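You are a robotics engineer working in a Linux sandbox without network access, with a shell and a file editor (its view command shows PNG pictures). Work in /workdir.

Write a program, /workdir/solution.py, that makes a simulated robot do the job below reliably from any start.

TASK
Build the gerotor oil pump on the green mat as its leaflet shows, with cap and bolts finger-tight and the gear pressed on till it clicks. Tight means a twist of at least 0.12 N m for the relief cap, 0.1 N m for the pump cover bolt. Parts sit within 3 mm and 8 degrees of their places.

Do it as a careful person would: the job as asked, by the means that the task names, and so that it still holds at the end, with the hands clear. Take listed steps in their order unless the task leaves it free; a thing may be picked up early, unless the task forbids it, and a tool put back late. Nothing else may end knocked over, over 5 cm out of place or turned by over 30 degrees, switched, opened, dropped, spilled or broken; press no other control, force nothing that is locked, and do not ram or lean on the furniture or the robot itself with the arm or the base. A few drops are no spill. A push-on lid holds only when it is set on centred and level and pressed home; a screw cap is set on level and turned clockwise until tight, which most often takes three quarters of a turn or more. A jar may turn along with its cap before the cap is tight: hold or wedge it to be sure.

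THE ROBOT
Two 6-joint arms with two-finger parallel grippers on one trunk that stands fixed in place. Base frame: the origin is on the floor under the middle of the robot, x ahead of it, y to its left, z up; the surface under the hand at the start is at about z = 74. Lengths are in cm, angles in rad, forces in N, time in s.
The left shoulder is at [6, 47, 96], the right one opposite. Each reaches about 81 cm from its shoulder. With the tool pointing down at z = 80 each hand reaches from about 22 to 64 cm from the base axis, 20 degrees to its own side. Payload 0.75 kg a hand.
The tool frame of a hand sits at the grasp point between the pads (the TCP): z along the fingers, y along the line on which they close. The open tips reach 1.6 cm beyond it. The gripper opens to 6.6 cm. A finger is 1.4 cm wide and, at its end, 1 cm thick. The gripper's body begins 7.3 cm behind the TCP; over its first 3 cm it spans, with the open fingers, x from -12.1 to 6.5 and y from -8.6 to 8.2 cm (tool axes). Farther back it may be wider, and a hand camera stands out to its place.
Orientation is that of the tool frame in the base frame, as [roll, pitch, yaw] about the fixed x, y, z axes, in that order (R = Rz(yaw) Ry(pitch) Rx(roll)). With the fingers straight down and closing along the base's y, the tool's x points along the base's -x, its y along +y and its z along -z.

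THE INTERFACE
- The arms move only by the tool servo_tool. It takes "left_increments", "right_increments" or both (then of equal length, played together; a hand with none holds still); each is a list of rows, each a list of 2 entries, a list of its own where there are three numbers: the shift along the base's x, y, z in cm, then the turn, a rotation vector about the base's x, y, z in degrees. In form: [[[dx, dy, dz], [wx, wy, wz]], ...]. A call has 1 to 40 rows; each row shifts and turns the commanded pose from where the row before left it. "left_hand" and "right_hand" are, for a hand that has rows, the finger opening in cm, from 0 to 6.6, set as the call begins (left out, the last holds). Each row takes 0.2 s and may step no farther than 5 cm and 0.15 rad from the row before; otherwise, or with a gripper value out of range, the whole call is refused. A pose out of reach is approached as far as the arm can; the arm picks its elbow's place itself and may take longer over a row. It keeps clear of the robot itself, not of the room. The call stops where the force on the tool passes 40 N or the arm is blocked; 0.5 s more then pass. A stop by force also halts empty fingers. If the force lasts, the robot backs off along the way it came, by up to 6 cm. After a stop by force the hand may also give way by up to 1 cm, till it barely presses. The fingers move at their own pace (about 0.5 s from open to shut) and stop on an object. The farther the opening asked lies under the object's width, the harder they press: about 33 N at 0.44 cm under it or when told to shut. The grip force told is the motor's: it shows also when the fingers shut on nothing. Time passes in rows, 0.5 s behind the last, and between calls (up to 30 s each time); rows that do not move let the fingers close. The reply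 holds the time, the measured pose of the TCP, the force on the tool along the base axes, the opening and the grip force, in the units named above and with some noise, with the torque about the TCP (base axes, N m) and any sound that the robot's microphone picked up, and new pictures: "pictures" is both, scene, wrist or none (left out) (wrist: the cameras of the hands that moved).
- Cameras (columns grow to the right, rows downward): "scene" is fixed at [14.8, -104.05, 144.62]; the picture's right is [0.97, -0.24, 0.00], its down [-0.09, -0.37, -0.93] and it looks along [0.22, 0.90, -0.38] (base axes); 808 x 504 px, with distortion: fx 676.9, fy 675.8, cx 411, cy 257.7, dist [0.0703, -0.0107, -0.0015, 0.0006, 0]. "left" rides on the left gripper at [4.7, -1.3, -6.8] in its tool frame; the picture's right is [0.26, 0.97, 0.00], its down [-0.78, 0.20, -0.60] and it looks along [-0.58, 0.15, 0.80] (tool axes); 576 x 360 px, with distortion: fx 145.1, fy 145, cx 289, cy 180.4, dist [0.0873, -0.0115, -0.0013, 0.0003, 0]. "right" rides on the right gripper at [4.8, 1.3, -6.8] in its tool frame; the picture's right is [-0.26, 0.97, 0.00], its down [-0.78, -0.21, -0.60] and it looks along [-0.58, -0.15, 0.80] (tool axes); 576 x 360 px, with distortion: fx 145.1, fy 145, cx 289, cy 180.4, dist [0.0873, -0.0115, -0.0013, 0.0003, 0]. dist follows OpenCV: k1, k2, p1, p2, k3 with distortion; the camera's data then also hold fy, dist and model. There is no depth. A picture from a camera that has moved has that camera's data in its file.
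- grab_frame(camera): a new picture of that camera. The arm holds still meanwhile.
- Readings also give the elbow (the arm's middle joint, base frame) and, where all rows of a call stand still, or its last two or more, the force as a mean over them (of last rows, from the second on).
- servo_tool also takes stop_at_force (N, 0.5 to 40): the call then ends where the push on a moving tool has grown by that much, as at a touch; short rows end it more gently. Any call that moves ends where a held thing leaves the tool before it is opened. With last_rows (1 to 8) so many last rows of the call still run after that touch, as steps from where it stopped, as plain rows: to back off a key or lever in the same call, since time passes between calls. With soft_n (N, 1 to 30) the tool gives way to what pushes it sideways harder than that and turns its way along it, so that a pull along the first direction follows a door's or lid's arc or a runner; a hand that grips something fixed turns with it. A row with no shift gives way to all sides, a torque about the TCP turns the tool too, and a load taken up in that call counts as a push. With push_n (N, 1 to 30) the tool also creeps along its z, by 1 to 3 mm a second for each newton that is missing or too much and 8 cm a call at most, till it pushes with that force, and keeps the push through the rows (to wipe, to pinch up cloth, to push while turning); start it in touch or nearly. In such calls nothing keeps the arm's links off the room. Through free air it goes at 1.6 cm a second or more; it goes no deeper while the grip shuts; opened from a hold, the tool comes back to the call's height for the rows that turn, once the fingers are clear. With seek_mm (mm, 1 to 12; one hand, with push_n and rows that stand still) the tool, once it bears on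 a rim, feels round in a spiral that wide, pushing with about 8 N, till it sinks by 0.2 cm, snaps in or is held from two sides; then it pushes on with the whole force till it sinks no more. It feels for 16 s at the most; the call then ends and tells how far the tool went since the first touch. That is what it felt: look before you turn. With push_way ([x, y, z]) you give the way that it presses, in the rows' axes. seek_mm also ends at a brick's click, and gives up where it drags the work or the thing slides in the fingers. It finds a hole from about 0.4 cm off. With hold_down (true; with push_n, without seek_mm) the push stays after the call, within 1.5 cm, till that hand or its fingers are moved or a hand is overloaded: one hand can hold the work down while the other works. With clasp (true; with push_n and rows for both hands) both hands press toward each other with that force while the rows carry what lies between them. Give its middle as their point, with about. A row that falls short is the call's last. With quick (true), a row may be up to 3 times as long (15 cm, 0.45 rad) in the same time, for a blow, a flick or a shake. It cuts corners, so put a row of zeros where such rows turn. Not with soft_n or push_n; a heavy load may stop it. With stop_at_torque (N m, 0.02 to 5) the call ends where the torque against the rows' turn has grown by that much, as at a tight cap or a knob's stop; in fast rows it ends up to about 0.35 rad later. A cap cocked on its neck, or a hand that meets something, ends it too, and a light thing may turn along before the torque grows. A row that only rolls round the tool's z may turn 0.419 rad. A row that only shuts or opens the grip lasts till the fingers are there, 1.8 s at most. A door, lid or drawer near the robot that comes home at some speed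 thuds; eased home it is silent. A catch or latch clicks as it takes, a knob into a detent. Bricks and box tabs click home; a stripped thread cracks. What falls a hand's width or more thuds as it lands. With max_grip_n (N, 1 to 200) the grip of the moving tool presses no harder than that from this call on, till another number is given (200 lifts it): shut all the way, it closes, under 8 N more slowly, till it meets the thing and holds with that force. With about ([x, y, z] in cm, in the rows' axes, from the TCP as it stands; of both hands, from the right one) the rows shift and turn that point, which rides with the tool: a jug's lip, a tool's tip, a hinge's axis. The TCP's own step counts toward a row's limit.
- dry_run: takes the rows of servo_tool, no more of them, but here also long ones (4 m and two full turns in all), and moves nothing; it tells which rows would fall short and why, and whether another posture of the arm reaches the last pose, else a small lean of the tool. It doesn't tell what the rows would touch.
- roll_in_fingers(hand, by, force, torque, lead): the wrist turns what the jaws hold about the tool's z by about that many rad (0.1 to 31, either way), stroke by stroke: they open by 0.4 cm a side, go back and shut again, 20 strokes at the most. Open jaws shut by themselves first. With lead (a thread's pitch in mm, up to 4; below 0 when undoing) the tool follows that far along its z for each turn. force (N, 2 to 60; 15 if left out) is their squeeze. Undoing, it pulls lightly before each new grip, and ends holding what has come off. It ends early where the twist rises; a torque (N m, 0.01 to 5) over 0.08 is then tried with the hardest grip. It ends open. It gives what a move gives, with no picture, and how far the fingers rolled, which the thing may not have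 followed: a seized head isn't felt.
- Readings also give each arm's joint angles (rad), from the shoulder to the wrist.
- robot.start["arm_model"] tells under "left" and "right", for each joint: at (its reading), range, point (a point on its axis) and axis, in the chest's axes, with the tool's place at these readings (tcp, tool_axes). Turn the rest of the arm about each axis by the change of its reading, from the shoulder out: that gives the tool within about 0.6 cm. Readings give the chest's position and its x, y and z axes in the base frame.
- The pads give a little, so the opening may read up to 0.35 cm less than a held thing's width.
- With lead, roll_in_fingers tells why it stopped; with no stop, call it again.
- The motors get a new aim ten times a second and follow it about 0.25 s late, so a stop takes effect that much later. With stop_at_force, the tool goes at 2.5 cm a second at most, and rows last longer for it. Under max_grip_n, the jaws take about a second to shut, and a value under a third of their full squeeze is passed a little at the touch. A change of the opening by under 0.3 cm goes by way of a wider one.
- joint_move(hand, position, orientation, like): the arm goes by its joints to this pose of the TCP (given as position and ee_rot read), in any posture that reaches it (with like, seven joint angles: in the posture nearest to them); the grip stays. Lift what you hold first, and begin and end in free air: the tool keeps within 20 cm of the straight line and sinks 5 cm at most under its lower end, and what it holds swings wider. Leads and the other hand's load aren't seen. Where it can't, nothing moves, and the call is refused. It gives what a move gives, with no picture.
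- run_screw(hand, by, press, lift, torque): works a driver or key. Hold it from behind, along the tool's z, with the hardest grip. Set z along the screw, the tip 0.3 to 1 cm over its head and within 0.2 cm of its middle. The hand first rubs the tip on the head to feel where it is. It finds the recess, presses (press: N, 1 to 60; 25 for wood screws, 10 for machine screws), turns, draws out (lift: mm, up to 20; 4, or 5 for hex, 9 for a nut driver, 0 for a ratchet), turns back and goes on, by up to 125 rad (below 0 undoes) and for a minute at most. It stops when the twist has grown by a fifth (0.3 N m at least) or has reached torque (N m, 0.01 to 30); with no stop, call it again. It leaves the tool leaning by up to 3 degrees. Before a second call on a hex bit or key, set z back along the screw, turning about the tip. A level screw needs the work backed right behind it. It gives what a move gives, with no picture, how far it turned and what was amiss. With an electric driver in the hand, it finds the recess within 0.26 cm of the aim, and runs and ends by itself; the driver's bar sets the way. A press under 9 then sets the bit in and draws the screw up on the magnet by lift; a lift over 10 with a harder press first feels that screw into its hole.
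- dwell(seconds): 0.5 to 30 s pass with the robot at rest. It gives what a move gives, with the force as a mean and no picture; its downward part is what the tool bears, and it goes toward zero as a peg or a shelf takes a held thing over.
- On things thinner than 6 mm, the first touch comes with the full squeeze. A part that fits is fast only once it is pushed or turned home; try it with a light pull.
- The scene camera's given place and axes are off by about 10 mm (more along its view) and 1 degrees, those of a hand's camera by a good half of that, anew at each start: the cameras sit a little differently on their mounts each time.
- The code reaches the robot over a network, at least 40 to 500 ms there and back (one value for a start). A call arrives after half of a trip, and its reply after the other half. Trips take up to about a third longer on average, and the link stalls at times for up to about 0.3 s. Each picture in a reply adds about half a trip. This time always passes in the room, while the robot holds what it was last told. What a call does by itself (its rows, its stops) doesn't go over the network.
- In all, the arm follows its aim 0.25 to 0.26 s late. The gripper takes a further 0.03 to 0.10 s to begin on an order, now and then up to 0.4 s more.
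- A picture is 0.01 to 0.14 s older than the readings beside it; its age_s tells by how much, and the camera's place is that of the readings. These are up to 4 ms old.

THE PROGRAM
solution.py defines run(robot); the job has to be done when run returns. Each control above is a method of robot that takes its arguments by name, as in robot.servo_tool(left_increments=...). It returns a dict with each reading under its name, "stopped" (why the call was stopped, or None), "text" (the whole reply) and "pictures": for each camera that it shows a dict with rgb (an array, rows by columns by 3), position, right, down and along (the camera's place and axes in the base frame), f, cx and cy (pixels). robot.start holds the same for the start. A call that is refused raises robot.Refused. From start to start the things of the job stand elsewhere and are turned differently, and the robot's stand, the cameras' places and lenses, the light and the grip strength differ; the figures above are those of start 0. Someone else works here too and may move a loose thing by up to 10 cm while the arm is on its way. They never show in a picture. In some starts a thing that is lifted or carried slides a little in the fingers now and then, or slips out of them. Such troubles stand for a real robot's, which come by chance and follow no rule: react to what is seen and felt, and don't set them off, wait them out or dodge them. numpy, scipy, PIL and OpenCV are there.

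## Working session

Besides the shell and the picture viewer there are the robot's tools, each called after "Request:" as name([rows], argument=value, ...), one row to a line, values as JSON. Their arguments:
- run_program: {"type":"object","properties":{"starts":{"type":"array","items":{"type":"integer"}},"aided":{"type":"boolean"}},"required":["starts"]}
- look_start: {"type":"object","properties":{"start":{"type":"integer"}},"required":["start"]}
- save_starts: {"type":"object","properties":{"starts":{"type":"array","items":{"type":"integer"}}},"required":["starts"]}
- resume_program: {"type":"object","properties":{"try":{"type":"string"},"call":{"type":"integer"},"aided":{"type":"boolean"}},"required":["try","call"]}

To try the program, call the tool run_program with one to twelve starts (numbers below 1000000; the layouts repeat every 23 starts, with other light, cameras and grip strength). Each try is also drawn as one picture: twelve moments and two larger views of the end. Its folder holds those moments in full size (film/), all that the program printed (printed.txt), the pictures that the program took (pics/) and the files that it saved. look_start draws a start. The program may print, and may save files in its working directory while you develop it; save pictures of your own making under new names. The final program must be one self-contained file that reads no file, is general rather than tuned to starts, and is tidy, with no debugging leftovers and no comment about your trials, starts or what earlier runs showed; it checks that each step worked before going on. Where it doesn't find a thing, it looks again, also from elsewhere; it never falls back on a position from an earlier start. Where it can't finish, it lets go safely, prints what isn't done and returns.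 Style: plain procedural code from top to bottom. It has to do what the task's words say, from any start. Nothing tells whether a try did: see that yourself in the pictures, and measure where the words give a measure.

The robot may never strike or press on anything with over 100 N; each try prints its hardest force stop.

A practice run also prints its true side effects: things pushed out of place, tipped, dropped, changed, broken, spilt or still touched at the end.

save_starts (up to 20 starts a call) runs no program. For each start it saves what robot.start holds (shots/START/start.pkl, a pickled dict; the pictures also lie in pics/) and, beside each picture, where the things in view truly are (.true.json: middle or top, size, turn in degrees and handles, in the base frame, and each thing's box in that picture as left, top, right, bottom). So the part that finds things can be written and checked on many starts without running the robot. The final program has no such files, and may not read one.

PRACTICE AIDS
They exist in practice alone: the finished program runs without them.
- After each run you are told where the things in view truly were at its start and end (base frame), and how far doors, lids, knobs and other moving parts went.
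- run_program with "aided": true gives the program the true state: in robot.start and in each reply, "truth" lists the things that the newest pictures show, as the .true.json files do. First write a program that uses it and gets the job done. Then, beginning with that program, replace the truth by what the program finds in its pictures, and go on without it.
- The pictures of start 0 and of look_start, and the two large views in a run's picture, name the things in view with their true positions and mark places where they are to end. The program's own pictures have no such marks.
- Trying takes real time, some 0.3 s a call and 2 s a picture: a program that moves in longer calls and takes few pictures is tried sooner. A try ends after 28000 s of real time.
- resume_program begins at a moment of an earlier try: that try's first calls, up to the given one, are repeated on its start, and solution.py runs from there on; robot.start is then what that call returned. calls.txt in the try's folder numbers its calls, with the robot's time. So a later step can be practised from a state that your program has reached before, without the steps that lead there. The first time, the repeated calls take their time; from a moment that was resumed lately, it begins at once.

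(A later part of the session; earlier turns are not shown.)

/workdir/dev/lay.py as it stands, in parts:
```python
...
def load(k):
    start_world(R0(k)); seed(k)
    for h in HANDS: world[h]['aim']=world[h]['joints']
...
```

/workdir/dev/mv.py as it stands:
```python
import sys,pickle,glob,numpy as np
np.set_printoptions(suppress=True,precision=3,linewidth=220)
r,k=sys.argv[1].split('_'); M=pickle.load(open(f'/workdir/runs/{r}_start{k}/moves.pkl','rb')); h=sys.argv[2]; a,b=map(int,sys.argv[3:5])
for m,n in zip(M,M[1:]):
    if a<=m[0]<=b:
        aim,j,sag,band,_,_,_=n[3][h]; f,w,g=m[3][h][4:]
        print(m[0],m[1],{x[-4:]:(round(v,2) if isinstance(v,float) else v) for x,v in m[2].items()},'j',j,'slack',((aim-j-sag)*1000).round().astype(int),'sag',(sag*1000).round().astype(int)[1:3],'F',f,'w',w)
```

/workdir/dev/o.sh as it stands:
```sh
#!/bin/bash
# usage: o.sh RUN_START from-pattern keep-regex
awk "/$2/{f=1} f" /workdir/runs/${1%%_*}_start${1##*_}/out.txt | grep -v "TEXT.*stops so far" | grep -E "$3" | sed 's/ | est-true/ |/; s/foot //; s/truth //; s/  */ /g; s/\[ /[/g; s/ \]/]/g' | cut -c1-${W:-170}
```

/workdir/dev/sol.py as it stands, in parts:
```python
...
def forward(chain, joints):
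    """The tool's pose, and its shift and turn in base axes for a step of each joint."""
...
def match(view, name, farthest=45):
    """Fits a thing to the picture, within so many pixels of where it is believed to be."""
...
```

```bash
cd /workdir; cat > dev/t_tight.py <<'EOF'
import sys,re
for s in sys.argv[2:]:
    print('=====',s); row=[]
    def out():
        global row
        if len(row)>0:
            j0=row[0][0]; w=lambda a:(a+180)%360-180
            if max(r[1] for r in row)>.2 or len(row)>12:
                print('  hand°',' '.join('%4.0f'%((j0-r[0])*.0573) for r in row))
                print('  rel° ',' '.join('%4.0f'%-w(r[2]-r[3]-row[0][2]+row[0][3]) for r in row))
                print('  body°',' '.join('%4.0f'%-w(r[3]-row[0][3]) for r in row))
                print('  tw   ',' '.join('%4.0f'%(100*r[1]) for r in row), 'z',row[0][4],row[-1][4],'top',row[-1][5])
            else: print('  (loose: mean %.2f)'%(sum(r[1] for r in row)/len(row)))
        row=[]
    for l in open(f'/workdir/runs/{sys.argv[1]}_start{s}/out.txt'):
        m=re.match(r'   C (\d+) j (\S+) tw (\S+) lag (\S+) \((\S+), (\S+), (\S+)\) z (\S+)',l)
        if m:
            if m[1]=='0': out()
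            row.append((float(m[2]),float(m[3]),float(m[5]),float(m[6]),m[8],m[7]))
        elif re.match(r'   (BASE|TQ)|# screw|Trouble',l): out(); print(l.rstrip()[:110])
EOF
python3 dev/t_tight.py 023 269 171 157 141
```

```text
===== 269
Trouble: the right arm was stopped: stopped in row 1 (right hand): the force on the tool passed its limit at 4
# screw_in cap @341
   BASE air 0.051 [ 0.05  0.05  0.06  0.03  0.06 -0.04  0.09  0.06  0.07  0.09]
   BASE running 0.108 [0.09 0.08 0.11 0.11 0.13 0.13 0.1  0.11 0.08 0.08]
  (loose: mean 0.13)
  (loose: mean 0.09)
  hand°    0    1    2    3    5    6    7    8    9   10   11   12   13   14   15   16   18   19   20   21   22   23   24   24
  rel°    -0    1    2    3    4    5    7    7    8    8    9   10   12   13   13   15   16   17   18   19   19   19   19   19
  body°   -0   -0   -0   -0   -0   -0   -0   -0   -0    1    1    1    1    1    1    1    1    1    1    1    1    1    2    2
  tw      21   23   22   22   20   25   18   25   22   33   40   38   32   30   38   40   34   41   33   39   40   48   56   67 z 77.46 77.26 top 79.1
   TQ 0.1 went 158 tw -0.02 (38.0, -98.0, 79.1) stopped in row 19 (right hand)
   TQ 0.15 went 0 tw 0.05 (39.0, -97.0, 79.1) stopped in row 3 (right hand):
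   TQ 0.2 went 8 tw 0.01 (40.0, -96.0, 79.1) stopped in row 4 (right hand):
   TQ 0.3 went 8 tw 0.01 (40.0, -96.0, 79.1) stopped in row 4 (right hand):
# screw_in bolt 1 @649
   BASE air 0.024 [0.04 0.02 0.06 0.03 0.   0.03 0.01 0.01 0.03 0.04]
   BASE running 0.067 [0.09 0.09 0.1  0.06 0.11 0.08 0.1  0.06 0.01 0.06]
  (loose: mean 0.06)
  hand°    0    1    2    3    4    5    6    7    9   10   11   12   13   14   15   16   17   18   19   21   22   23   24   25   26   28   29   30   31   32   33   34
  rel°    -0    1    2    3    3    4    5    6    7    7    8    9   10   10   11   12   12   12   13   13   14   14   15   15   15   16   16   16   16   16   16   16
  body°   -0   -0   -0   -0   -0   -0   -0   -0   -0   -0   -0   -0   -0   -0   -0   -0   -0   -0   -0   -0   -0   -0   -0   -0   -0   -0   -0   -0   -0    1    1    1
  tw      17   31   26   34   36   37   37   39   35   42   41   43   44   44   48   49   47   44   48   43   42   46   34   39   44   41   40   42   37   33   38   38 z 77.66 77.67 top 78.6
   TQ 0.1 went 16 tw 0.03 (-139.0, -104.0, 78.6) stopped in row 5 (right hand):
   TQ 0.15 went 2 tw 0.00 (-143.0, -108.0, 78.6) stopped in row 4 (right hand):
   TQ 0.2 went 193 tw 0.19 (-148.0, -111.0, 78.6)
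   TQ 0.3 went 184 tw 0.32 (-148.0, -111.0, 78.6)
Trouble: the bolt 1 is stuck above its seat @853
# screw_in bolt 1 @860
Trouble: the fingers met something on their way to the bolt 1 @876
# screw_in bolt 1 @884
  hand°    0    1    2    3    4    6    7    8    9   11   11   13   14   15   16   17   18   19   21   22   23   24   25   26   28   29   29   31   32
  rel°    -0   -0   -0   -0    1    1    1    1    1    1    1    1    2    2    2    2    2    2    2    2    2    2    2    2    2    3    3    3    3
  body°   -0   -0   -0   -0   -0   -0   -0   -0   -0   -0   -0   -0   -0   -0   -0   -0   -0   -0   -0   -0   -0   -0   -0   -0   -0   -0   -0   -0   -0
  tw      23   32   33   32   30   29   30   28   28   30   35   29   27   26   30   34   27   26   27   24   28   31   26   27   10   -4    6    6    7 z 77.71 77.74 top 78.6
Trouble: the body is not where it was @937
# screw_in bolt 1 @944
  hand°    0    1    1    3    4    5    6    8    9   10   11   11   13   15   15   17   18   19   20   21   23   24   25   26   27   29   29   31   32   33   34   36
  rel°    -0   -0    1    1    1    1    1    1    2    2    2    2    2    2    3    3    3    3    3    3    3    3    3    3    3    3    3    3    3    3    3    3
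  body°   -0   -0   -0   -0   -0   -0   -0   -0   -0   -0   -0   -0   -0   -0   -0   -0   -0   -0   -0   -0   -0   -0   -0   -0   -0   -0   -0   -0   -0   -0   -0   -0
  tw      22   34   41   45   46   45   43   44   46   48   32   42   36   31   36   31   33   36   37   36   33   35   34   26   31   24   33   22   20   19   21   16 z 77.73 77.73 top 78.6
   TQ 0.1 went 1 tw -0.01 (-153.0, -110.0, 78.6) stopped in row 4 (right hand):
   TQ 0.15 went 4 tw 0.02 (-153.0, -110.0, 78.6) stopped in row 4 (right hand):
   TQ 0.2 went 2 tw 0.03 (-153.0, -110.0, 78.6) stopped in row 4 (right hand):
   TQ 0.3 went 178 tw 0.29 (-153.0, -110.0, 78.6)
===== 171
# screw_in cap @472
   BASE air 0.022 [ 0.02  0.04  0.08  0.04  0.03  0.05 -0.02  0.02  0.02  0.01]
   BASE running 0.035 [ 0.09  0.02  0.05  0.02 -0.03  0.03  0.02  0.08  0.03  0.09]
  hand°    0    1    2    3    4    5    7    8    9   10   11   12   13   14   15   17   17   19   20   21   22   23   24   26   27   28   29   30   31   32   34   35
  rel°    -0    1    1    2    3    4    5    6    7    8    8    8    8    8    8    8    8    8    8    8    8    8    8    8    9    8    8    9    8    8    8    8
  body°   -0   -0    1    1    1    2    2    2    2    2    3    4    5    6    7    8    9   11   12   13   14   15   16   18   18   20   20   21   23   24   25   26
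  tw      20   19   28   20   27   27   17   27   27   26   33   36   27   39   38   37   43   40   34   36   39   40   37   26   31   36   36   37   41   32   37   33 z 77.82 77.78 top 79.1
   TQ 0.1 went 13 tw -0.05 (-23.0, -59.0, 79.1) stopped in row 4 (right hand):
   TQ 0.15 went 1 tw 0.04 (-23.0, -59.0, 79.1) stopped in row 4 (right hand):
   TQ 0.2 went 25 tw 0.02 (-25.0, -61.0, 79.1) stopped in row 7 (right hand):
   TQ 0.3 went 21 tw -0.02 (-25.0, -61.0, 79.1) stopped in row 7 (right hand):
Trouble: the cap is stuck above its seat @628
# screw_in cap @639
  hand°    0    0    1    2
  rel°    -0   -0   -0   -0
  body°   -0   -0   -0   -0
  tw      32   52   65   55 z 77.86 77.82 top 79.1
   TQ 0.1 went -2 tw -0.01 (-26.0, -62.0, 79.1) stopped in row 4 (right hand):
   TQ 0.15 went -3 tw 0.00 (-26.0, -62.0, 79.1) stopped in row 5 (right hand):
   TQ 0.2 went 3 tw 0.04 (-26.0, -62.0, 79.1) stopped in row 5 (right hand):
   TQ 0.3 went 4 tw 0.00 (-26.0, -62.0, 79.1) stopped in row 5 (right hand):
# screw_in bolt 1 @877
   BASE air 0.023 [ 0.01  0.05  0.03 -0.02 -0.04  0.02  0.06  0.06  0.    0.08]
   BASE running 0.000 [ 0.03  0.07  0.05  0.06 -0.01 -0.07 -0.02  0.01  0.04 -0.01]
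  hand°    0    1    2    3    4    5    6    7    8   10   11   12   13   14   15   16   17   18   20   21   22   23   24   25   27   28   29   30   31   32   34   35
  rel°    -0    1    2    3    4    5    6    7    7    8    9   10   11   12   13   13   14   15   15   16   16   17   17   18   18   19   19   19   20   20   20   20
  body°   -0   -0   -0   -0   -0   -0   -0   -0   -0   -0   -0   -0   -0   -0   -0   -0   -0   -0   -0   -0   -0   -0   -0   -0   -0   -0   -0   -0   -0   -0   -0   -0
  tw       8   15   20   21   21   24   29   26   28   27   33   30   39   36   40   41   39   37   42   45   41   40   38   41   40   43   37   34   33   37   34   30 z 77.87 77.85 top 78.6
   TQ 0.1 went 7 tw -0.03 (-84.0, -64.0, 78.6) stopped in row 3 (right hand):
   TQ 0.15 went 179 tw 0.29 (-86.0, -64.0, 78.6)
   TQ 0.2 went 179 tw 0.18 (-87.0, -64.0, 78.6)
   TQ 0.3 went 179 tw 0.17 (-88.0, -65.0, 78.6)
===== 157
# screw_in cap @359
   BASE air 0.041 [0.08 0.06 0.09 0.02 0.07 0.02 0.02 0.08 0.03 0.05]
   BASE running 0.076 [ 0.11  0.    0.19  0.12  0.12  0.03  0.14  0.13  0.   -0.  ]
  hand°    0    0    2    3    4    5    6    7    9   10   10   12   13   14   15   16   17   18   19   21   22   22   24   24   26   27   28   29   31   32   32   34
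  rel°    -0   -0    2    3    4    4    5    6    7    8    9   11   11   13   14   14   14   14   14   14   14   14   14   13   14   14   13   14   14   14   14   14
  body°   -0   -0   -0   -0   -0   -0    1    1    1    1    1    1    1    1    1    1    2    3    4    5    5    6    7    8    9   10   11   11   12   13   14   15
  tw      12   21   16   18   18   26   20   18   22   28   29   21   26   22   20   33   43   42   36   38   40   45   38   42   36   36   35   42   38   40   47   37 z 77.77 77.33 top 79.1
   TQ 0.1 went -3 tw 0.06 (-21.0, 129.0, 79.1) stopped in row 3 (left hand):
   TQ 0.15 went -4 tw 0.07 (-19.0, 131.0, 79.1) stopped in row 4 (left hand):
   TQ 0.2 went 11 tw 0.10 (-17.0, 133.0, 79.1) stopped in row 5 (left hand):
   TQ 0.3 went 127 tw 0.03 (-15.0, 135.0, 79.1) stopped in row 19 (left hand):
Trouble: the cap is stuck above its seat @518
# screw_in cap @529
  hand°    0    1    2    3    4    5    6    8    9   10   11
  rel°    -0    1    1    1    1    1    1    1    1    1    1
  body°   -0   -0   -0    1    2    3    4    5    5    6    6
  tw      20   34   49   41   42   45   44   45   48   53   52 z 77.72 77.59 top 79.1
   TQ 0.1 went -0 tw -0.01 (-24.0, 125.0, 79.1) stopped in row 4 (left hand):
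   TQ 0.15 went 4 tw 0.05 (-24.0, 125.0, 79.1) stopped in row 4 (left hand):
   TQ 0.2 went 28 tw -0.00 (-26.0, 124.0, 79.1) stopped in row 8 (left hand):
   TQ 0.3 went 172 tw 0.45 (-29.0, 121.0, 79.1)
Trouble: the cap is stuck above its seat @594
# screw_in cap @609
  hand°    0    0    1    3    4    5    6    7    8
  rel°    -0   -1   -0   -0   -0   -0   -0   -0   -0
  body°   -0    1    1    1    2    2    3    3    3
  tw      26   39   40   45   40   32   42   57   58 z 77.47 77.26 top 79.1
   TQ 0.1 went -2 tw 0.02 (-31.0, 119.0, 79.1) stopped in row 4 (left hand):
   TQ 0.15 went -3 tw 0.02 (-31.0, 119.0, 79.1) stopped in row 4 (left hand):
   TQ 0.2 went 4 tw -0.01 (-32.0, 118.0, 79.1) stopped in row 5 (left hand):
   TQ 0.3 went 12 tw -0.00 (-32.0, 117.0, 79.1) stopped in row 6 (left hand):
Trouble: the cap is stuck above its seat @677
# screw_in cap @692
  hand°    0    0    2    3    4    5    6    7    8   10   10   11   13   14   15   16   17   18   20   20   21   23   24   25   26   28   28   30   31   32   33   34
  rel°    -0   -0    1    1    1    1   -0   -0    1    1   -0   -0    1    1    1    1    1    1    1    1    1    1   -0    1    1    1   -0    1    1    1    1    1
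  body°   -0   -0   -0    1    2    3    4    5    6    7    8    9   10   11   12   13   13   14   15   15   16   17   18   18   19   20   21   21   22   22   23   23
  tw      24   25   36   32   35   27   38   41   45   41   43   50   40   46   45   43   50   48   48   49   51   36   48   50   47   43   50   41   43   45   42   51 z 77.75 77.33 top 79.1
   TQ 0.1 went -1 tw 0.02 (-59.0, 91.0, 79.1) stopped in row 4 (left hand):
   TQ 0.15 went 2 tw 0.02 (-59.0, 90.0, 79.1) stopped in row 4 (left hand):
   TQ 0.2 went 4 tw -0.01 (-60.0, 89.0, 79.1) stopped in row 4 (left hand):
   TQ 0.3 went 166 tw 0.45 (-71.0, 79.0, 79.1)
Trouble: the cap is stuck above its seat @777
# screw_in cap @791
  hand°    0    0    2    2    4    4    6    7    8    9   10   12   12   14   15   16   17   18   20   20   22   22   23
  rel°    -0   -0    1    1    1    1    1    1    1    1    1    1    1    1    1    1    1    1    1    1    1    1   -0
  body°   -0   -0   -0   -0    1    1    2    3    3    4    4    5    5    6    7    7    7    8    8    8    8    9   10
  tw      21   36   41   49   40   46   35   38   51   41   46   39   54   39   42   42   52   36   35   47   46   56   53 z 77.73 77.24 top 79.1
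   TQ 0.1 went -1 tw 0.03 (-82.0, 67.0, 79.1) stopped in row 4 (left hand):
   TQ 0.15 went -4 tw 0.06 (-83.0, 67.0, 79.1) stopped in row 4 (left hand):
   TQ 0.2 went -1 tw 0.08 (-83.0, 67.0, 79.1) stopped in row 5 (left hand):
   TQ 0.3 went 4 tw 0.05 (-84.0, 66.0, 79.1) stopped in row 5 (left hand):
Trouble: the cap is stuck above its seat @874
# screw_in cap @885
Trouble: the fingers met something on their way to the cap @897
# screw_in cap @908
  hand°    0    0    1    4    4    6    6    8    9   10   11   12   13   14   15   16
  rel°    -0   -0   -0   -0   -0   -0   -0   -0   -0   -0   -0   -0   -0   -0   -0   -0
  body°   -0   -0   -0   -0   -0   -0   -0   -0   -0   -0   -0   -0   -0   -0   -0   -0
  tw      29   51   47   20   28   27   31   23   35   36   31   32   34   54   50   56 z 77.23 76.84 top 79.1
   TQ 0.1 went -1 tw 0.01 (-77.0, 73.0, 79.1) stopped in row 4 (left hand):
   TQ 0.15 went 3 tw -0.02 (-77.0, 73.0, 79.1) stopped in row 4 (left hand):
   TQ 0.2 went 8 tw -0.00 (-77.0, 73.0, 79.1) stopped in row 4 (left hand):
   TQ 0.3 went 2 tw 0.01 (-77.0, 73.0, 79.1) stopped in row 4 (left hand):
# screw_in bolt 1 @1064
   BASE air 0.057 [0.05 0.06 0.06 0.04 0.04 0.04 0.05 0.07 0.08 0.08]
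   BASE running 0.041 [0.05 0.03 0.12 0.02 0.08 0.03 0.06 0.01 0.06 0.03]
Trouble: the bolt 1 did not come tight @1353
Trouble: the bolt 1 is not where it was @1375
# screw_in bolt 1 @1383
Trouble: the body is not where it was @1460
Trouble: there is no way to make room @1482
Trouble: there is no way to make room @1507
Trouble: there is no way to make room @1529
Trouble: there is no way to make room @1551
Trouble: there is no way to make room @1573
Trouble: there is no way to make room @1595
===== 141
# screw_in cap @381
   BASE air 0.015 [ 0.07 -0.03  0.07 -0.02 -0.02  0.08 -0.02  0.07  0.    0.01]
   BASE running 0.082 [0.05 0.13 0.06 0.07 0.05 0.13 0.04 0.12 0.06 0.1 ]
  (loose: mean 0.08)
  (loose: mean 0.10)
  hand°    0    1    2    3    4    5    7    7    8    9   10
  rel°    -0    1    2    3    4    5    6    6    7    7    7
  body°   -0   -0   -0   -0   -0   -0   -0   -0   -0    1    2
  tw      22   29   28   25   26   28   30   43   52   51   55 z 78.03 77.97 top 79.1
   TQ 0.1 went 12 tw -0.02 (144.0, 113.0, 79.1) stopped in row 4 (right hand):
   TQ 0.15 went 50 tw 0.02 (143.0, 112.0, 79.1) stopped in row 8 (right hand):
   TQ 0.2 went 19 tw 0.07 (142.0, 111.0, 79.1) stopped in row 6 (right hand):
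   TQ 0.3 went 108 tw -0.01 (140.0, 110.0, 79.1) stopped in row 16 (right hand)
Trouble: the cap is stuck above its seat @549
# screw_in cap @564
  hand°    0    1    2    3    4    5    6    7    8    9   10   12   13   14   15
  rel°    -0   -0    1    1    1    1   -0   -0   -0   -0   -0    1    1    1    1
  body°   -0    1    1    2    3    4    6    7    8    9   10   11   12   13   14
  tw      14   33   44   33   48   50   41   43   38   49   50   43   51   53   51 z 77.98 77.94 top 79.1
   TQ 0.1 went 4 tw 0.07 (127.0, 97.0, 79.1) stopped in row 4 (right hand):
   TQ 0.15 went 4 tw 0.08 (127.0, 96.0, 79.1) stopped in row 4 (right hand):
   TQ 0.2 went 5 tw 0.04 (127.0, 96.0, 79.1) stopped in row 5 (right hand):
   TQ 0.3 went 16 tw 0.05 (126.0, 95.0, 79.1) stopped in row 6 (right hand):
Trouble: the cap is stuck above its seat @635
# screw_in cap @649
  hand°    0    1    2    4    4    6    7    8    9   10   11   12   13   14   16   17   18   19   20   21   22   24   25   26   27   28   29   31   32   33   34   35
  rel°    -0    1   -0    1    1    1    1   -0   -0   -0   -0    1    1    1   -0   -0   -0   -0    1    1    1    1    1   -0   -0    1    1    1    1    1    1   -0
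  body°   -0   -0    1    2    3    4    5    7    8    9   10   11   12   13   15   16   17   18   19   20   21   22   23   25   26   27   28   29   30   31   32   34
  tw      38   34   39   38   33   35   31   37   33   41   41   39   32   39   30   37   41   39   39   32   35   38   34   43   37   28   37   29   37   35   31   36 z 78.08 78.05 top 79.1
   TQ 0.1 went 10 tw 0.09 (88.0, 57.0, 79.1) stopped in row 3 (right hand):
   TQ 0.15 went 5 tw 0.10 (87.0, 57.0, 79.1) stopped in row 4 (right hand):
   TQ 0.2 went 180 tw 0.40 (77.0, 47.0, 79.1)
   TQ 0.3 went 166 tw 0.53 (68.0, 37.0, 79.1)
Trouble: the cap is stuck above its seat @736
# screw_in cap @750
  hand°    0    1    1    2    3
  rel°    -0    1    1   -0    1
  body°   -0   -0   -0    1    1
  tw      24   30   48   60   56 z 77.91 77.91 top 79.1
   TQ 0.1 went 0 tw 0.06 (64.0, 34.0, 79.1) stopped in row 4 (right hand):
   TQ 0.15 went 0 tw 0.06 (64.0, 33.0, 79.1) stopped in row 4 (right hand):
   TQ 0.2 went 5 tw 0.11 (63.0, 33.0, 79.1) stopped in row 4 (right hand):
   TQ 0.3 went 7 tw 0.06 (63.0, 33.0, 79.1) stopped in row 5 (right hand):
# screw_in bolt 1 @888
   BASE air -0.010 [-0.01  0.06  0.06 -0.02 -0.01 -0.01 -0.01 -0.02 -0.01 -0.  ]
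   BASE running 0.132 [0.06 0.1  0.06 0.19 0.06 0.09 0.15 0.03 0.19 0.21]
  (loose: mean 0.06)
  (loose: mean 0.06)
  (loose: mean 0.12)
  hand°    0    0    2    2    4    5    6    7    8    9   10   11   12   14   14   15   17   18
  rel°    -0   -0    1    2    3    4    5    5    6    7    8    9   10   11   11   12   13   13
  body°   -0   -0   -0   -0   -0   -0   -0   -0   -0   -0   -0   -0   -0   -0   -0   -0   -0   -0
  tw       7   28   21   37   26   38   31   38   40   42   44   40   48   45   46   54   48   50 z 77.73 77.70 top 78.6
   TQ 0.1 went 10 tw 0.08 (-24.0, 28.0, 78.6) stopped in row 4 (right hand):
   TQ 0.15 went 2 tw 0.10 (-26.0, 27.0, 78.6) stopped in row 4 (right hand):
   TQ 0.2 went 60 tw 0.05 (-28.0, 26.0, 78.6) stopped in row 10 (right hand)
   TQ 0.3 went 184 tw 0.36 (-33.0, 22.0, 78.6)
Trouble: the bolt 1 is stuck above its seat @1101
# screw_in bolt 1 @1109
  hand°    0    2    2    4    5    6    7    8   10   10   11   12   14   15   16   17   18   20   21   22   23   24   25   26   27   29   30   32   33   34
  rel°    -0   -0    1    1    1    1    1    2    2    2    2    2    3    3    3    3    3    4    4    4    4    4    4    3    4    4    4    4    4    4
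  body°   -0   -0   -0   -0   -0   -0   -0   -0   -0   -0   -0   -0   -0   -0   -0   -0   -0   -0   -0   -0   -0   -0   -0    1    1    1    1    1    1    1
  tw      29   31   37   25   40   35   41   30   29   38   32   35   33   31   31   41   41   25   38   42   34   39   40   38   40   19    6   11   11   10 z 77.83 77.70 top 78.6
Trouble: the body is not where it was @1162
# screw_in bolt 1 @1170
Trouble: the body is not where it was @1205
# screw_in bolt 1 @1213
  hand°    0    2    3    4    5    6    7    8   10   11   12   13   15   16   17   18
  rel°    -0   -0   -0   -0   -0   -0   -0   -0   -0   -0   -0   -0   -0   -0   -0   -0
  body°   -0   -0   -0   -0   -0   -0   -0   -0   -0   -0   -0   -0   -0   -0   -0   -0
  tw      25   16   20   12   25   21   15   24   24   22   21   15   14   25   18   12 z 77.85 77.68 top 78.6
  hand°    0    1    2    3    3    5    6    7
  rel°    -0   -0   -0   -0   -0    1    1    1
  body°   -0   -0   -0   -0   -0   -0   -0   -0
  tw      32   36   40   47   44   50   52   49 z 77.69 77.68 top 78.6
   TQ 0.1 went -7 tw 0.15 (-36.0, 26.0, 78.6) stopped in row 4 (right hand):
   TQ 0.15 went 183 tw 0.42 (-38.0, 26.0, 78.6)
   TQ 0.2 went 180 tw 0.31 (-39.0, 26.0, 78.6)
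   TQ 0.3 went 191 tw 0.22 (-39.0, 26.0, 78.6)
```

```bash
cd /workdir; W=210 dev/o.sh 023_269 "# fit outer" "." | grep -B14 -A6 "STOP.*force" | head -40; echo ======; W=250 dev/o.sh 023_171 "# screw_in cap" "." | grep -v "^ *C " | grep -B12 -A1 "Trouble" | head -30
```

```text
 body [41.8, -14.1, 76.0] yaw -98.0 tilt 0 [74.0, 78.1] | [0.21 -0.72 0.05] yaw 0.0 lean 0.1 
# fit inner rotor @179
# pick right inner rotor [0.3 -0.3 3.8]t27 @179
 pic 37 call 182 right inner rotor:0.52/163/0 rack:0.57/212/1 cover:0.86/48/0
 pic 38 call 184 right inner rotor:0.52/182/0 rack:0.59/245/0 cover:0.89/27/0
 lowered 0.03 miss [-0.03 0.01] p 0.3
 pic 39 call 191 right inner rotor:0.55/185/0 rack:0.62/253/0 cover:0.93/7/0
 pic 40 call 193 right inner rotor:0.50/116/1 rack:0.73/81/0 cover:0.69/6/1
 in hand inner rotor [1.29 -0.01 3.56] axis [-0.45 -0.01 -0.89] w 0.87
 inner rotor [32.6, 15.0, 78.2] yaw -60.0 tilt 0 [74.9, 81.5] | [0.51 -0.33 3.42] yaw -5.4 lean 0.4 
# insert inner rotor @196
 pic 41 call 200 right inner rotor:0.19/113/7 inner rotor:0.27/94/7
 in hand inner rotor [1.29 -0.01 3.56] axis [-0.45 -0.01 -0.89] w 0.93
 inner rotor [40.9, -14.1, 78.6] yaw -163.0 tilt 14 [74.8, 82.4] | [0.96 -0.97 2.92] yaw -5.5 lean 1.3 
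 STOP 204 stopped in row 1 (right hand): the force on the tool passed its limit at 40 N (the readings are from after the
Trouble: the right arm was stopped: stopped in row 1 (right hand): the force on the tool passed its limit at 40 N (the readings are from after the stop); the commanded pose is now the measured one @205
 at turn_joints < settle < insert < fit
# back_off @205
# regain inner rotor @209
 pic 42 call 212 right body:0.67/330/0 inner rotor:0.56/149/8 outer rotor:0.55/72/1 rack:0.69/390/0 gear:0.83/66/0 bolt 2:0.77/47/0 bolt 1:0.73/48/0 spring:0.80/34/0 cover:0.62/10/0
 regained inner rotor right [39.93 -15.52 81.19]
======
 TQ 0.2 went 25 tw 0.02 (-25.0, -61.0, 79.1) stopped in row 7 (right hand):
 STOP 614 stopped in row 7 (right hand): the torque grew by the amount asked; the commanded pose is now the measured one
 TQ 0.3 went 21 tw -0.02 (-25.0, -61.0, 79.1) stopped in row 7 (right hand):
 tight True
# check_home cap @619
 pic 107 call 620 right body:0.35/287/7
 pic 108 call 623 right body:0.20/475/6
 pic 109 call 625 right body:0.28/364/3
 pic 110 call 628 right body:0.20/552/3
 seated False [0. 5.83 3.18] lean 0 yaw -87
 cap [49.0, -15.3, 78.2] yaw -25.0 tilt 0 [77.2, 79.1] | [0.21 0.5 -0.04] yaw -122.9 lean 0.1 
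 body [44.8, -17.6, 76.0] yaw -61.0 tilt 0 [74.0, 78.1] | [1.95 -1.39 0.09] yaw 30.6 lean 0.1 
Trouble: the cap is stuck above its seat @628
 at screw_in < screw_in < fit
```

```bash
cd /workdir; W=170 dev/o.sh 023_157 "# fit cover" "." | grep -v "^ *C \| pic " | cut -c1-150 | head -90
```

```text
# fit cover @970
# inspect cover @970
 spot cover 0.77 [62.6 11.2 74.]t0
 cover [62.7, 11.2, 75.0] yaw -70.0 tilt 0 [74.0, 76.0] | [-0.16 -0.01 0.01] yaw 179.8 lean 0.0 
# pick left cover [0.3 0.3 2.6]t27 @974
 lowered -0.08 miss [0. -0.01] p 0.0
 in hand cover [1.03 0.02 2.54] axis [-0.45 -0.01 -0.89] w 2.75
 cover [62.8, 11.2, 78.3] yaw -73.0 tilt 1 [77.2, 79.4] | [-0.2 -0.04 0.07] yaw -178.8 lean 0.5 
# insert cover @993
 in hand cover [1.01 0.02 2.54] axis [-0.44 0. -0.9] w 2.75
 cover [46.1, 10.1, 83.2] yaw -108.0 tilt 1 [82.1, 84.3] | [-0.22 0.03 0.14] yaw -179.9 lean 0.9 
 lowered 0.15 miss [0.01 0.03] p 2.1
 cover [46.0, 9.7, 77.8] yaw -107.0 tilt 0 [76.8, 78.8] | [-0.18 0.08 0.09] yaw -179.8 lean 0.7 
 body [45.1, 10.1, 76.0] yaw 73.0 tilt 0 [74.0, 78.1] | [-0.19 0. 0.05] yaw -0.1 lean 0.2 
# check_home cover @1028
 seated True [-0.02 0.03 2.83] lean 0 yaw 1
 cover [46.0, 9.7, 77.8] yaw -107.0 tilt 0 [76.8, 78.8] | [-0.22 0.06 0.03] yaw 179.7 lean 0.1 
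 body [45.1, 10.1, 76.0] yaw 73.0 tilt 0 [74.0, 78.1] | [-0.21 -0.03 0.06] yaw -0.8 lean 0.2 
# true_up cover @1029
 cover [46.0, 9.7, 77.8] yaw -107.0 tilt 0 [76.8, 78.8] | [-0.22 0.06 0.03] yaw 179.7 lean 0.1 
 body [45.1, 10.1, 76.0] yaw 73.0 tilt 0 [74.0, 78.1] | [-0.21 -0.03 0.06] yaw -0.8 lean 0.2 
# fit bolt 1 @1029
# pick left bolt 1 [0.2 0. 2.3]t0 @1029
 lowered 0.06 miss [0.16 0.03] p 0.0
 in hand bolt 1 [0.12 0. 2.44] axis [0.01 -0.01 -1.] w 1.2
 bolt 1 [32.6, 6.7, 79.4] yaw -90.0 tilt 1 [78.0, 80.7] | [-0.35 -0.07 -0.12] yaw 0.0 lean 0.4 
# insert bolt 1 @1048
 in hand bolt 1 [0.11 -0. 2.38] axis [0.01 -0.01 -1.] w 1.2
 bolt 1 [44.6, 5.3, 80.7] yaw -97.0 tilt 1 [79.4, 82.0] | [-0.32 -0.07 0.05] yaw -0.6 lean 0.3 
 lowered 0.08 miss [-0.1 0.04] p 0.0
 bolt 1 [44.6, 5.1, 78.0] yaw -97.0 tilt 0 [76.7, 79.3] | [-0.21 -0.08 -0.] yaw -0.6 lean 0.5 
 body [45.1, 10.1, 76.0] yaw 73.0 tilt 0 [74.0, 78.1] | [-0.25 -0.04 0.07] yaw -0.7 lean 0.2 
# check_home bolt 1 @1063
 seated True [-4.9 -0.01 4.12] lean 0 yaw -141
 bolt 1 [44.6, 5.1, 78.0] yaw -97.0 tilt 0 [76.7, 79.3] | [-0.34 -0.03 -0.05] yaw -1.7 lean 0.2 
 body [45.1, 10.1, 76.0] yaw 73.0 tilt 0 [74.0, 78.1] | [-0.29 -0.07 0.07] yaw -0.6 lean 0.2 
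# screw_in bolt 1 @1064
 lowered 0.07 miss [0.1 0.1] p 0.3
 BASE air 0.057 [0.05 0.06 0.06 0.04 0.04 0.04 0.05 0.07 0.08 0.08]
 hold False z 4.00 tip [44.31 4.74 78.33] Fz 0.3 p 0.0 tw 0.037 lag 11 w 1.56
 bolt 1 [44.5, 5.0, 78.2] yaw -98.0 tilt 0 [76.9, 79.5] | [-0.13 0.04 -0.36] yaw -1.5 lean 0.2 
 body [45.0, 10.0, 76.0] yaw 72.0 tilt 0 [74.0, 78.1] | [-0.11 0.02 0.08] yaw 0.4 lean 0.2 
 lowered 0.05 miss [0.11 -0.07] p 1.0
 hold True z 4.15 tip [43.97 4.75 78.55] Fz 0.1 p 0.0 tw 0.021 lag 7 w 1.36
 bolt 1 [44.4, 5.1, 78.1] yaw -101.0 tilt 0 [76.8, 79.4] | [-0.16 -0.12 -0.1] yaw 20.4 lean 0.2 
 body [45.0, 10.0, 76.0] yaw 71.0 tilt 0 [74.0, 78.1] | [-0.14 -0.06 0.08] yaw 0.3 lean 0.2 
 BASE running 0.041 [0.05 0.03 0.12 0.02 0.08 0.03 0.06 0.01 0.06 0.03]
 stroke tip [44.57 5.11 78.33] Fz 22.7 p 16.8 tw 0.068 lag 10 w 1.36
 hold True z 4.03 tip [44.19 4.34 78.79] Fz 0.7 p -0.0 tw -0.013 lag 1 w 1.31
 bolt 1 [44.8, 4.8, 78.0] yaw 15.0 tilt 0 [76.7, 79.3] | [-0.56 0.21 -0.13] yaw 134.9 lean 0.2 
 body [45.1, 9.8, 76.1] yaw 75.0 tilt 0 [74.0, 78.1] | [-0.24 0.15 -0.02] yaw -3.4 lean 0.2 
 stroke tip [45.1 4.89 78.32] Fz 16.0 p 14.7 tw 0.100 lag 19 w 1.22
 lowered 0.07 miss [-0.12 0.07] p 0.5
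 hold True z 3.94 tip [44.54 4.38 78.36] Fz 0.5 p -2.3 tw 0.036 lag 5 w 1.19
 bolt 1 [44.9, 4.6, 77.9] yaw 152.0 tilt 0 [76.6, 79.2] | [-0.16 0.02 -0.11] yaw 2.2 lean 0.2 
 body [45.2, 9.6, 76.0] yaw 76.0 tilt 0 [74.0, 78.1] | [-0.19 0.01 0.09] yaw -0.4 lean 0.2 
 stroke tip [44.95 4.67 78.22] Fz 20.1 p 17.3 tw 0.051 lag 4 w 1.18
 hold False z 3.87 tip [44.33 4.5 78.14] Fz -0.8 p 0.0 tw 0.052 lag 1 w 1.56
 bolt 1 [44.7, 4.6, 77.8] yaw -89.0 tilt 0 [76.5, 79.1] | [0.05 -0.01 -0.08] yaw -116.9 lean 0.2 
 body [45.1, 9.6, 76.1] yaw 74.0 tilt 0 [74.0, 78.1] | [-0.1 -0.02 -0.01] yaw 1.9 lean 0.2 
 lowered -0.07 miss [0.04 0.07] p 0.0
 hold False z 4.01 tip [44.17 4.33 78.1] Fz -0.5 p 0.0 tw -0.019 lag 0 w 1.55
 bolt 1 [44.5, 4.7, 77.8] yaw -87.0 tilt 0 [76.5, 79.1] | [0.01 -0.06 0.06] yaw -100.5 lean 0.2 
 body [45.0, 9.6, 76.1] yaw 73.0 tilt 0 [74.0, 78.1] | [-0.11 0.02 -0.01] yaw 1.4 lean 0.2 
 lowered -0.33 miss [0.12 -0.24] p 0.0
 hold False z 4.16 tip [44.11 4.73 77.86] Fz 1.7 p -0.0 tw -0.017 lag 7 w 1.53
 bolt 1 [44.4, 4.6, 77.8] yaw -87.0 tilt 0 [76.5, 79.1] | [-0.06 0.07 0.21] yaw -81.6 lean 0.1 
 body [44.9, 9.6, 76.0] yaw 72.0 tilt 0 [74.0, 78.1] | [-0.08 0.04 0.09] yaw 1.4 lean 0.2 
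 lowered 0.04 miss [0.11 -0.11] p 0.0
 hold False z 4.31 tip [43.84 4.35 79.15] Fz -0.8 p -0.4 tw -0.024 lag -5 w 0.0
 bolt 1 [44.4, 4.6, 77.8] yaw -98.0 tilt 0 [76.5, 79.1] | [-0.2 0.02 0.36] yaw -51.6 lean 0.1 
 body [44.9, 9.6, 76.0] yaw 72.0 tilt 0 [74.0, 78.1] | [-0.14 -0.02 0.09] yaw 0.3 lean 0.2 
 lowered 0.04 miss [0.09 0.07] p 0.0
 hold True z 4.46 tip [44.33 4.21 79.23] Fz -2.3 p 1.1 tw -0.003 lag 3 w 1.35
 bolt 1 [44.7, 4.5, 78.2] yaw -89.0 tilt 2 [76.9, 79.6] | [-0.53 0.14 0.11] yaw -40.7 lean 0.2 
 body [45.1, 9.4, 76.3] yaw 74.0 tilt 2 [73.9, 78.6] | [-0.35 0.21 -0.21] yaw -1.8 lean 0.2 
 stroke tip [44.45 4.57 78.14] Fz 17.5 p 11.4 tw 0.047 lag 10 w 1.19
 hold True z 4.37 tip [43.85 4.18 78.38] Fz -0.1 p -0.0 tw 0.032 lag 7 w 1.19
 bolt 1 [44.2, 4.4, 77.7] yaw 50.0 tilt 0 [76.4, 79.0] | [0.07 -0.05 0.52] yaw 121.1 lean 0.2 
 body [44.8, 9.3, 76.0] yaw 71.0 tilt 0 [74.0, 78.1] | [-0.03 0.02 0.09] yaw 2.0 lean 0.2 
 stroke tip [44.13 4.52 78.05] Fz 20.7 p 15.6 tw 0.075 lag 13 w 1.19
 hold False z 4.27 tip [43.87 4.01 79.01] Fz 0.5 p 0.0 tw -0.019 lag 0 w 0.02
 bolt 1 [44.3, 4.3, 77.6] yaw 171.0 tilt 0 [76.3, 78.9] | [-0.26 0.06 0.53] yaw -0.9 lean 0.2 
 body [44.8, 9.3, 76.0] yaw 72.0 tilt 0 [74.0, 78.1] | [-0.14 0.01 0.1] yaw -0.4 lean 0.2 
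 lowered -0.10 miss [0.01 -0.05] p 0.1
 STOP 1253 stopped in row 3 (left hand): the held thing left the tool; the commanded pose is now the measured one
 hold False z 4.42 tip [44.1 3.92 78.99] Fz 6.2 p 0.0 tw 0.018 lag 6 w 0.0
 bolt 1 [44.4, 4.2, 77.7] yaw -170.0 tilt 0 [76.4, 79.0] | [-0.35 0.16 0.58] yaw 0.3 lean 0.2 
 body [44.9, 9.2, 76.0] yaw 73.0 tilt 0 [74.0, 78.1] | [-0.24 0.11 0.1] yaw -1.2 lean 0.2 
 lowered 0.04 miss [0.03 0.01] p 0.0
```

```bash
cd /workdir/dev; cat > t_hold.py <<'EOF'
from lay import *
load(0)
for d in sorted(glob.glob('/workdir/runs/02[23]_start*')):
    M=pickle.load(open(d+'/moves.pkl','rb')); rows=[]
    for a,b,c in zip(M,M[1:],M[2:]):
        for h in HANDS:
            if c[2].get(h+'_hand')==0 and len(b[2])==0:
                z=[forward(world[h]['chain'],m[3][h][1])[0][:3,3] for m in (a,b,c)]
                rows.append(np.r_[z[1][2]-z[0][2],z[2]-z[1],c[3][h][5]])
    R=np.array(rows); print(d[-12:],len(R),'dz last step down: n',(R[:,0]<-.05).sum(),'dz on closing',np.percentile(R[R[:,0]<-.05,3],[10,50,90]),'others',np.percentile(R[R[:,0]>=-.05,3],[10,50,90]),'lateral',np.percentile(np.hypot(R[:,1],R[:,2]),[50,90]),'flange/miss',((R[:,4]>1.48)&(R[:,4]<1.7)).sum(),(R[:,4]<.5).sum())
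EOF
python3 t_hold.py; cd ..; python3 dev/mv.py 023_269 right 190 201 2>&1 | cut -c1-200
```

```text
022_start107 27 dz last step down: n 16 dz on closing [-0.27 -0.12 -0.03] others [-0.04  0.06  0.27] lateral [0.15 0.25] flange/miss 0 0
022_start122 26 dz last step down: n 11 dz on closing [-0.25 -0.12 -0.04] others [-0.02  0.06  0.12] lateral [0.06 0.19] flange/miss 0 0
022_start141 25 dz last step down: n 14 dz on closing [-0.24 -0.1  -0.01] others [-0.1   0.02  0.16] lateral [0.13 0.24] flange/miss 0 0
022_start157 27 dz last step down: n 10 dz on closing [-0.36 -0.12  0.01] others [-0.13  0.09  0.2 ] lateral [0.15 0.32] flange/miss 0 0
022_start171 28 dz last step down: n 15 dz on closing [-0.14 -0.02  0.  ] others [-0.14  0.08  0.14] lateral [0.1  0.14] flange/miss 1 0
022_start184 30 dz last step down: n 16 dz on closing [-0.42 -0.09 -0.02] others [0.02 0.15 0.33] lateral [0.15 0.23] flange/miss 1 1
022_start212 43 dz last step down: n 38 dz on closing [-0.56 -0.27 -0.09] others [-0.16  0.01  0.02] lateral [0.06 0.19] flange/miss 0 0
022_start228 30 dz last step down: n 17 dz on closing [-0.36 -0.21  0.02] others [0.09 0.16 0.26] lateral [0.17 0.28] flange/miss 3 0
022_start252 29 dz last step down: n 15 dz on closing [-0.41 -0.19 -0.01] others [0.02 0.13 0.28] lateral [0.13 0.31] flange/miss 2 0
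022_start269 28 dz last step down: n 10 dz on closing [-0.35 -0.24 -0.03] others [0.02 0.13 0.3 ] lateral [0.12 0.23] flange/miss 2 0
190 288.6 {} j [-1.127  1.054  0.778 -0.159  0.834  0.244] slack [ 0 -1  1 -2 -2  4] sag [-32   7] F [5.5, 12.8, -0.3] w 2.6
191 289.4 {'ures': 'wrist'} j [-1.127  1.054  0.779 -0.159  0.833  0.245] slack [ 0  0  0 -2 -1  3] sag [-32   7] F [5.2, 11.3, 1.1] w 2.6
192 291.4 {'hand': 0.0} j [-1.126  1.054  0.779 -0.161  0.833  0.248] slack [ 0 -1  1 -1 -2  0] sag [-32   7] F [1.6, 4.5, -0.5] w 1.12
193 292.2 {'ures': 'wrist'} j [-1.126  1.054  0.779 -0.161  0.833  0.248] slack [0 4 2 1 2 0] sag [-38   6] F [2.3, 3.9, -0.2] w 1.12
194 293.2 {} j [-1.126  1.053  0.78  -0.16   0.835  0.248] slack [ -1 -22 -10   3   6  -4] sag [-41   4] F [2.6, 7.8, -7.7] w 1.12
195 294.4 {} j [-1.128  1.027  0.774 -0.153  0.872  0.237] slack [ -1 -22 -11  -1   4   1] sag [-40   1] F [0.2, -0.3, -7.6] w 1.12
196 295.4 {} j [-1.125  1.009  0.754 -0.156  0.898  0.24 ] slack [  1 -22  -7  -1   5   2] sag [-40   2] F [-2.4, -4.8, -1.2] w 0.87
197 296.4 {} j [-1.125  1.003  0.727 -0.156  0.937  0.237] slack [  1 -27  -3   3   3  -3] sag [-45   5] F [-0.5, -1.7, -8.2] w 0.9
198 301.2 {} j [-0.933  0.509  1.611  0.49   1.    -1.703] slack [  3 -27   7   3   4  -3] sag [-24   3] F [8.6, 11.6, -5.7] w 0.9
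199 302.4 {} j [-0.918  0.561  1.623  0.535  0.953 -1.748] slack [-4 29  6  0 -3 -2] sag [-17   3] F [3.1, -2.5, 13.9] w 0.94
200 303.2 {'ures': 'wrist'} j [-0.919  0.563  1.623  0.537  0.954 -1.749] slack [-4 27  6 -2 -4 -1] sag [-17   3] F [1.1, -5.2, 12.5] w 0.93
201 304.8 {} j [-0.922  0.586  1.622  0.537  0.939 -1.762] slack [-3 29  8 -4 -6 -4] sag [-2  4] F [2.7, -5.4, 21.9] w 0.92Traceback (most recent call last):
  File "/workdir/dev/t_hold.py", line 10, in <module>
    R=np.array(rows); print(d[-12:],len(R),'dz last step down: n',(R[:,0]<-.05).sum(),'dz on closing',np.percentile(R[R[:,0]<-.05,3],[10,50,90]),'others',np.percentile(R[R[:,0]>=-.05,3],[10,50,90]),'lateral',np.percentile(np.hypot(R[:,1],R[:,2]),[50,90]),'flange/miss',((R[:,4]>1.48)&(R[:,4]<1.7)).sum(),(R[:,4]<.5).sum())
                                                                   ~^^^^^
IndexError: too many indices for array: array is 1-dimensional, but 2 were indexed
```

```bash
cd /workdir/dev; cat > t_chk.py <<'EOF'
import glob,re,sys,collections
R=collections.defaultdict(list)
for f in sorted(sum([glob.glob(f'/workdir/runs/{r}_start*/out.txt') for r in sys.argv[1:]],[])):
    L=open(f).read().split('\n')
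    for i,l in enumerate(L):
        m=re.match(r'   in hand (\D+?(?: \d)?) \[',l)
        if m and L[i-1].startswith('  pic') and L[i-2].startswith(('# insert','# put','   lowered')):
            s=re.findall(m[1]+r':(\S+?)/(\d+)/(\d+)',L[i-1]); e=re.search(r'est-true \[(.*?)\]',L[i+1])
            if s: R[m[1].rstrip(' 12')].append('>'.join(f'{a[0][1:]}' for a in s)+('/'+s[0][1]))
for k,v in R.items(): print(k,' '.join(v))
EOF
python3 t_chk.py 022 023
```

```text
cap .75/90 .66/90 .66/83 .70/80 .66/81 .67/64 .65/77 .68/71 .76/68 .64/75 .62/86 .69/72 .70/66 .58/80 .54/76 .82/79 .66/75 .73/67 .61/66 .67/79 .64/73 .67/73 .64/71 .67/70 .68/73 .74/74 .66/76 .76/75
body .61/277 .56/245 .60/308 .62/394 .68/275 .61/259 .60/285 .72/357 .63/402 .61/398 .61/402 .62/401 .63/404 .61/403 .60/392 .63/393 .32>.40/390 .62/405 .63/399 .64/405 .31>.40/392 .61/403 .63/397 .34>.41/386 .61/320 .18>.19/281 .67/288 .65/353 .18>.36/363 .67/394 .33>.33/284 .55/222 .17>.42/260
cover .62/268 .62/238 .63/208 .68/213 .60/255 .42>.40/235 .68/219 .71/218 .67/245 .75/252 .61/246 .43>.45/221 .58/276 .57/276 .64/252 .55/254 .53/234 .66/233 .50/248 .57/228 .62/249 .37>.38/236 .69/240 .66/257 .62/260 .66/255 .62/260 .52/246 .65/229
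outer rotor .59/218 .49/238 .54/224 .60/218 .70/209 .68/221 .70/226 .59/231 .68/191 .55/240 .54/231 .60/221 .62/252 .52/228 .63/227 .70/242 .65/219 .60/214 .64/221 .56/236 .65/226 .59/227 .64/226 .65/218 .55/218 .69/219 .66/226 .59/231 .60/214 .56/219
inner rotor .57/91 .60/115 .58/109 .76/103 .67/140 .60/106 .54/88 .69/94 .62/146 .54/126 .68/94 .64/110 .63/126 .73/91 .65/132 .19>.27/113 .55/145
plunger .40>.41/17 .60/19 .77/22 .69/18 .75/26 .67/18 .64/22 .29>.62/20 .55/26 .62/23 .61/27 .42>.75/17 .68/18 .45/19 .75/22 .69/23 .48/22 .65/22 .65/17 .63/21 .69/19 .67/27 .70/30 .54/20 .40>.64/22 .70/17
spring .71/31 .62/25 .50/32 .50/32 .54/26 .69/24 .54/22 .60/26 .63/20 .63/22 .64/25 .55/21 .59/21 .65/26 .64/25 .47/21 .61/21
bolt .55/27 .67/31 .49/37 .48/39 .56/27 .63/30 .62/34 .68/30 .61/29 .64/28 .60/36 .62/29 .42>.61/33 .54/32 .56/25 .54/24 .58/59 .61/59 .59/34 .57/41 .58/34 .62/29 .56/31 .61/29 .64/30 .54/38 .41>.67/41
gear .74/218 .61/219 .28>.48/220 .62/194 .58/223 .66/206 .58/206 .48/190 .57/189 .59/219 .62/226 .58/201 .45/221 .55/211 .59/209 .62/214 .28>.37/223 .61/203 .33>.57/230 .62/218 .60/202 .56/199
```

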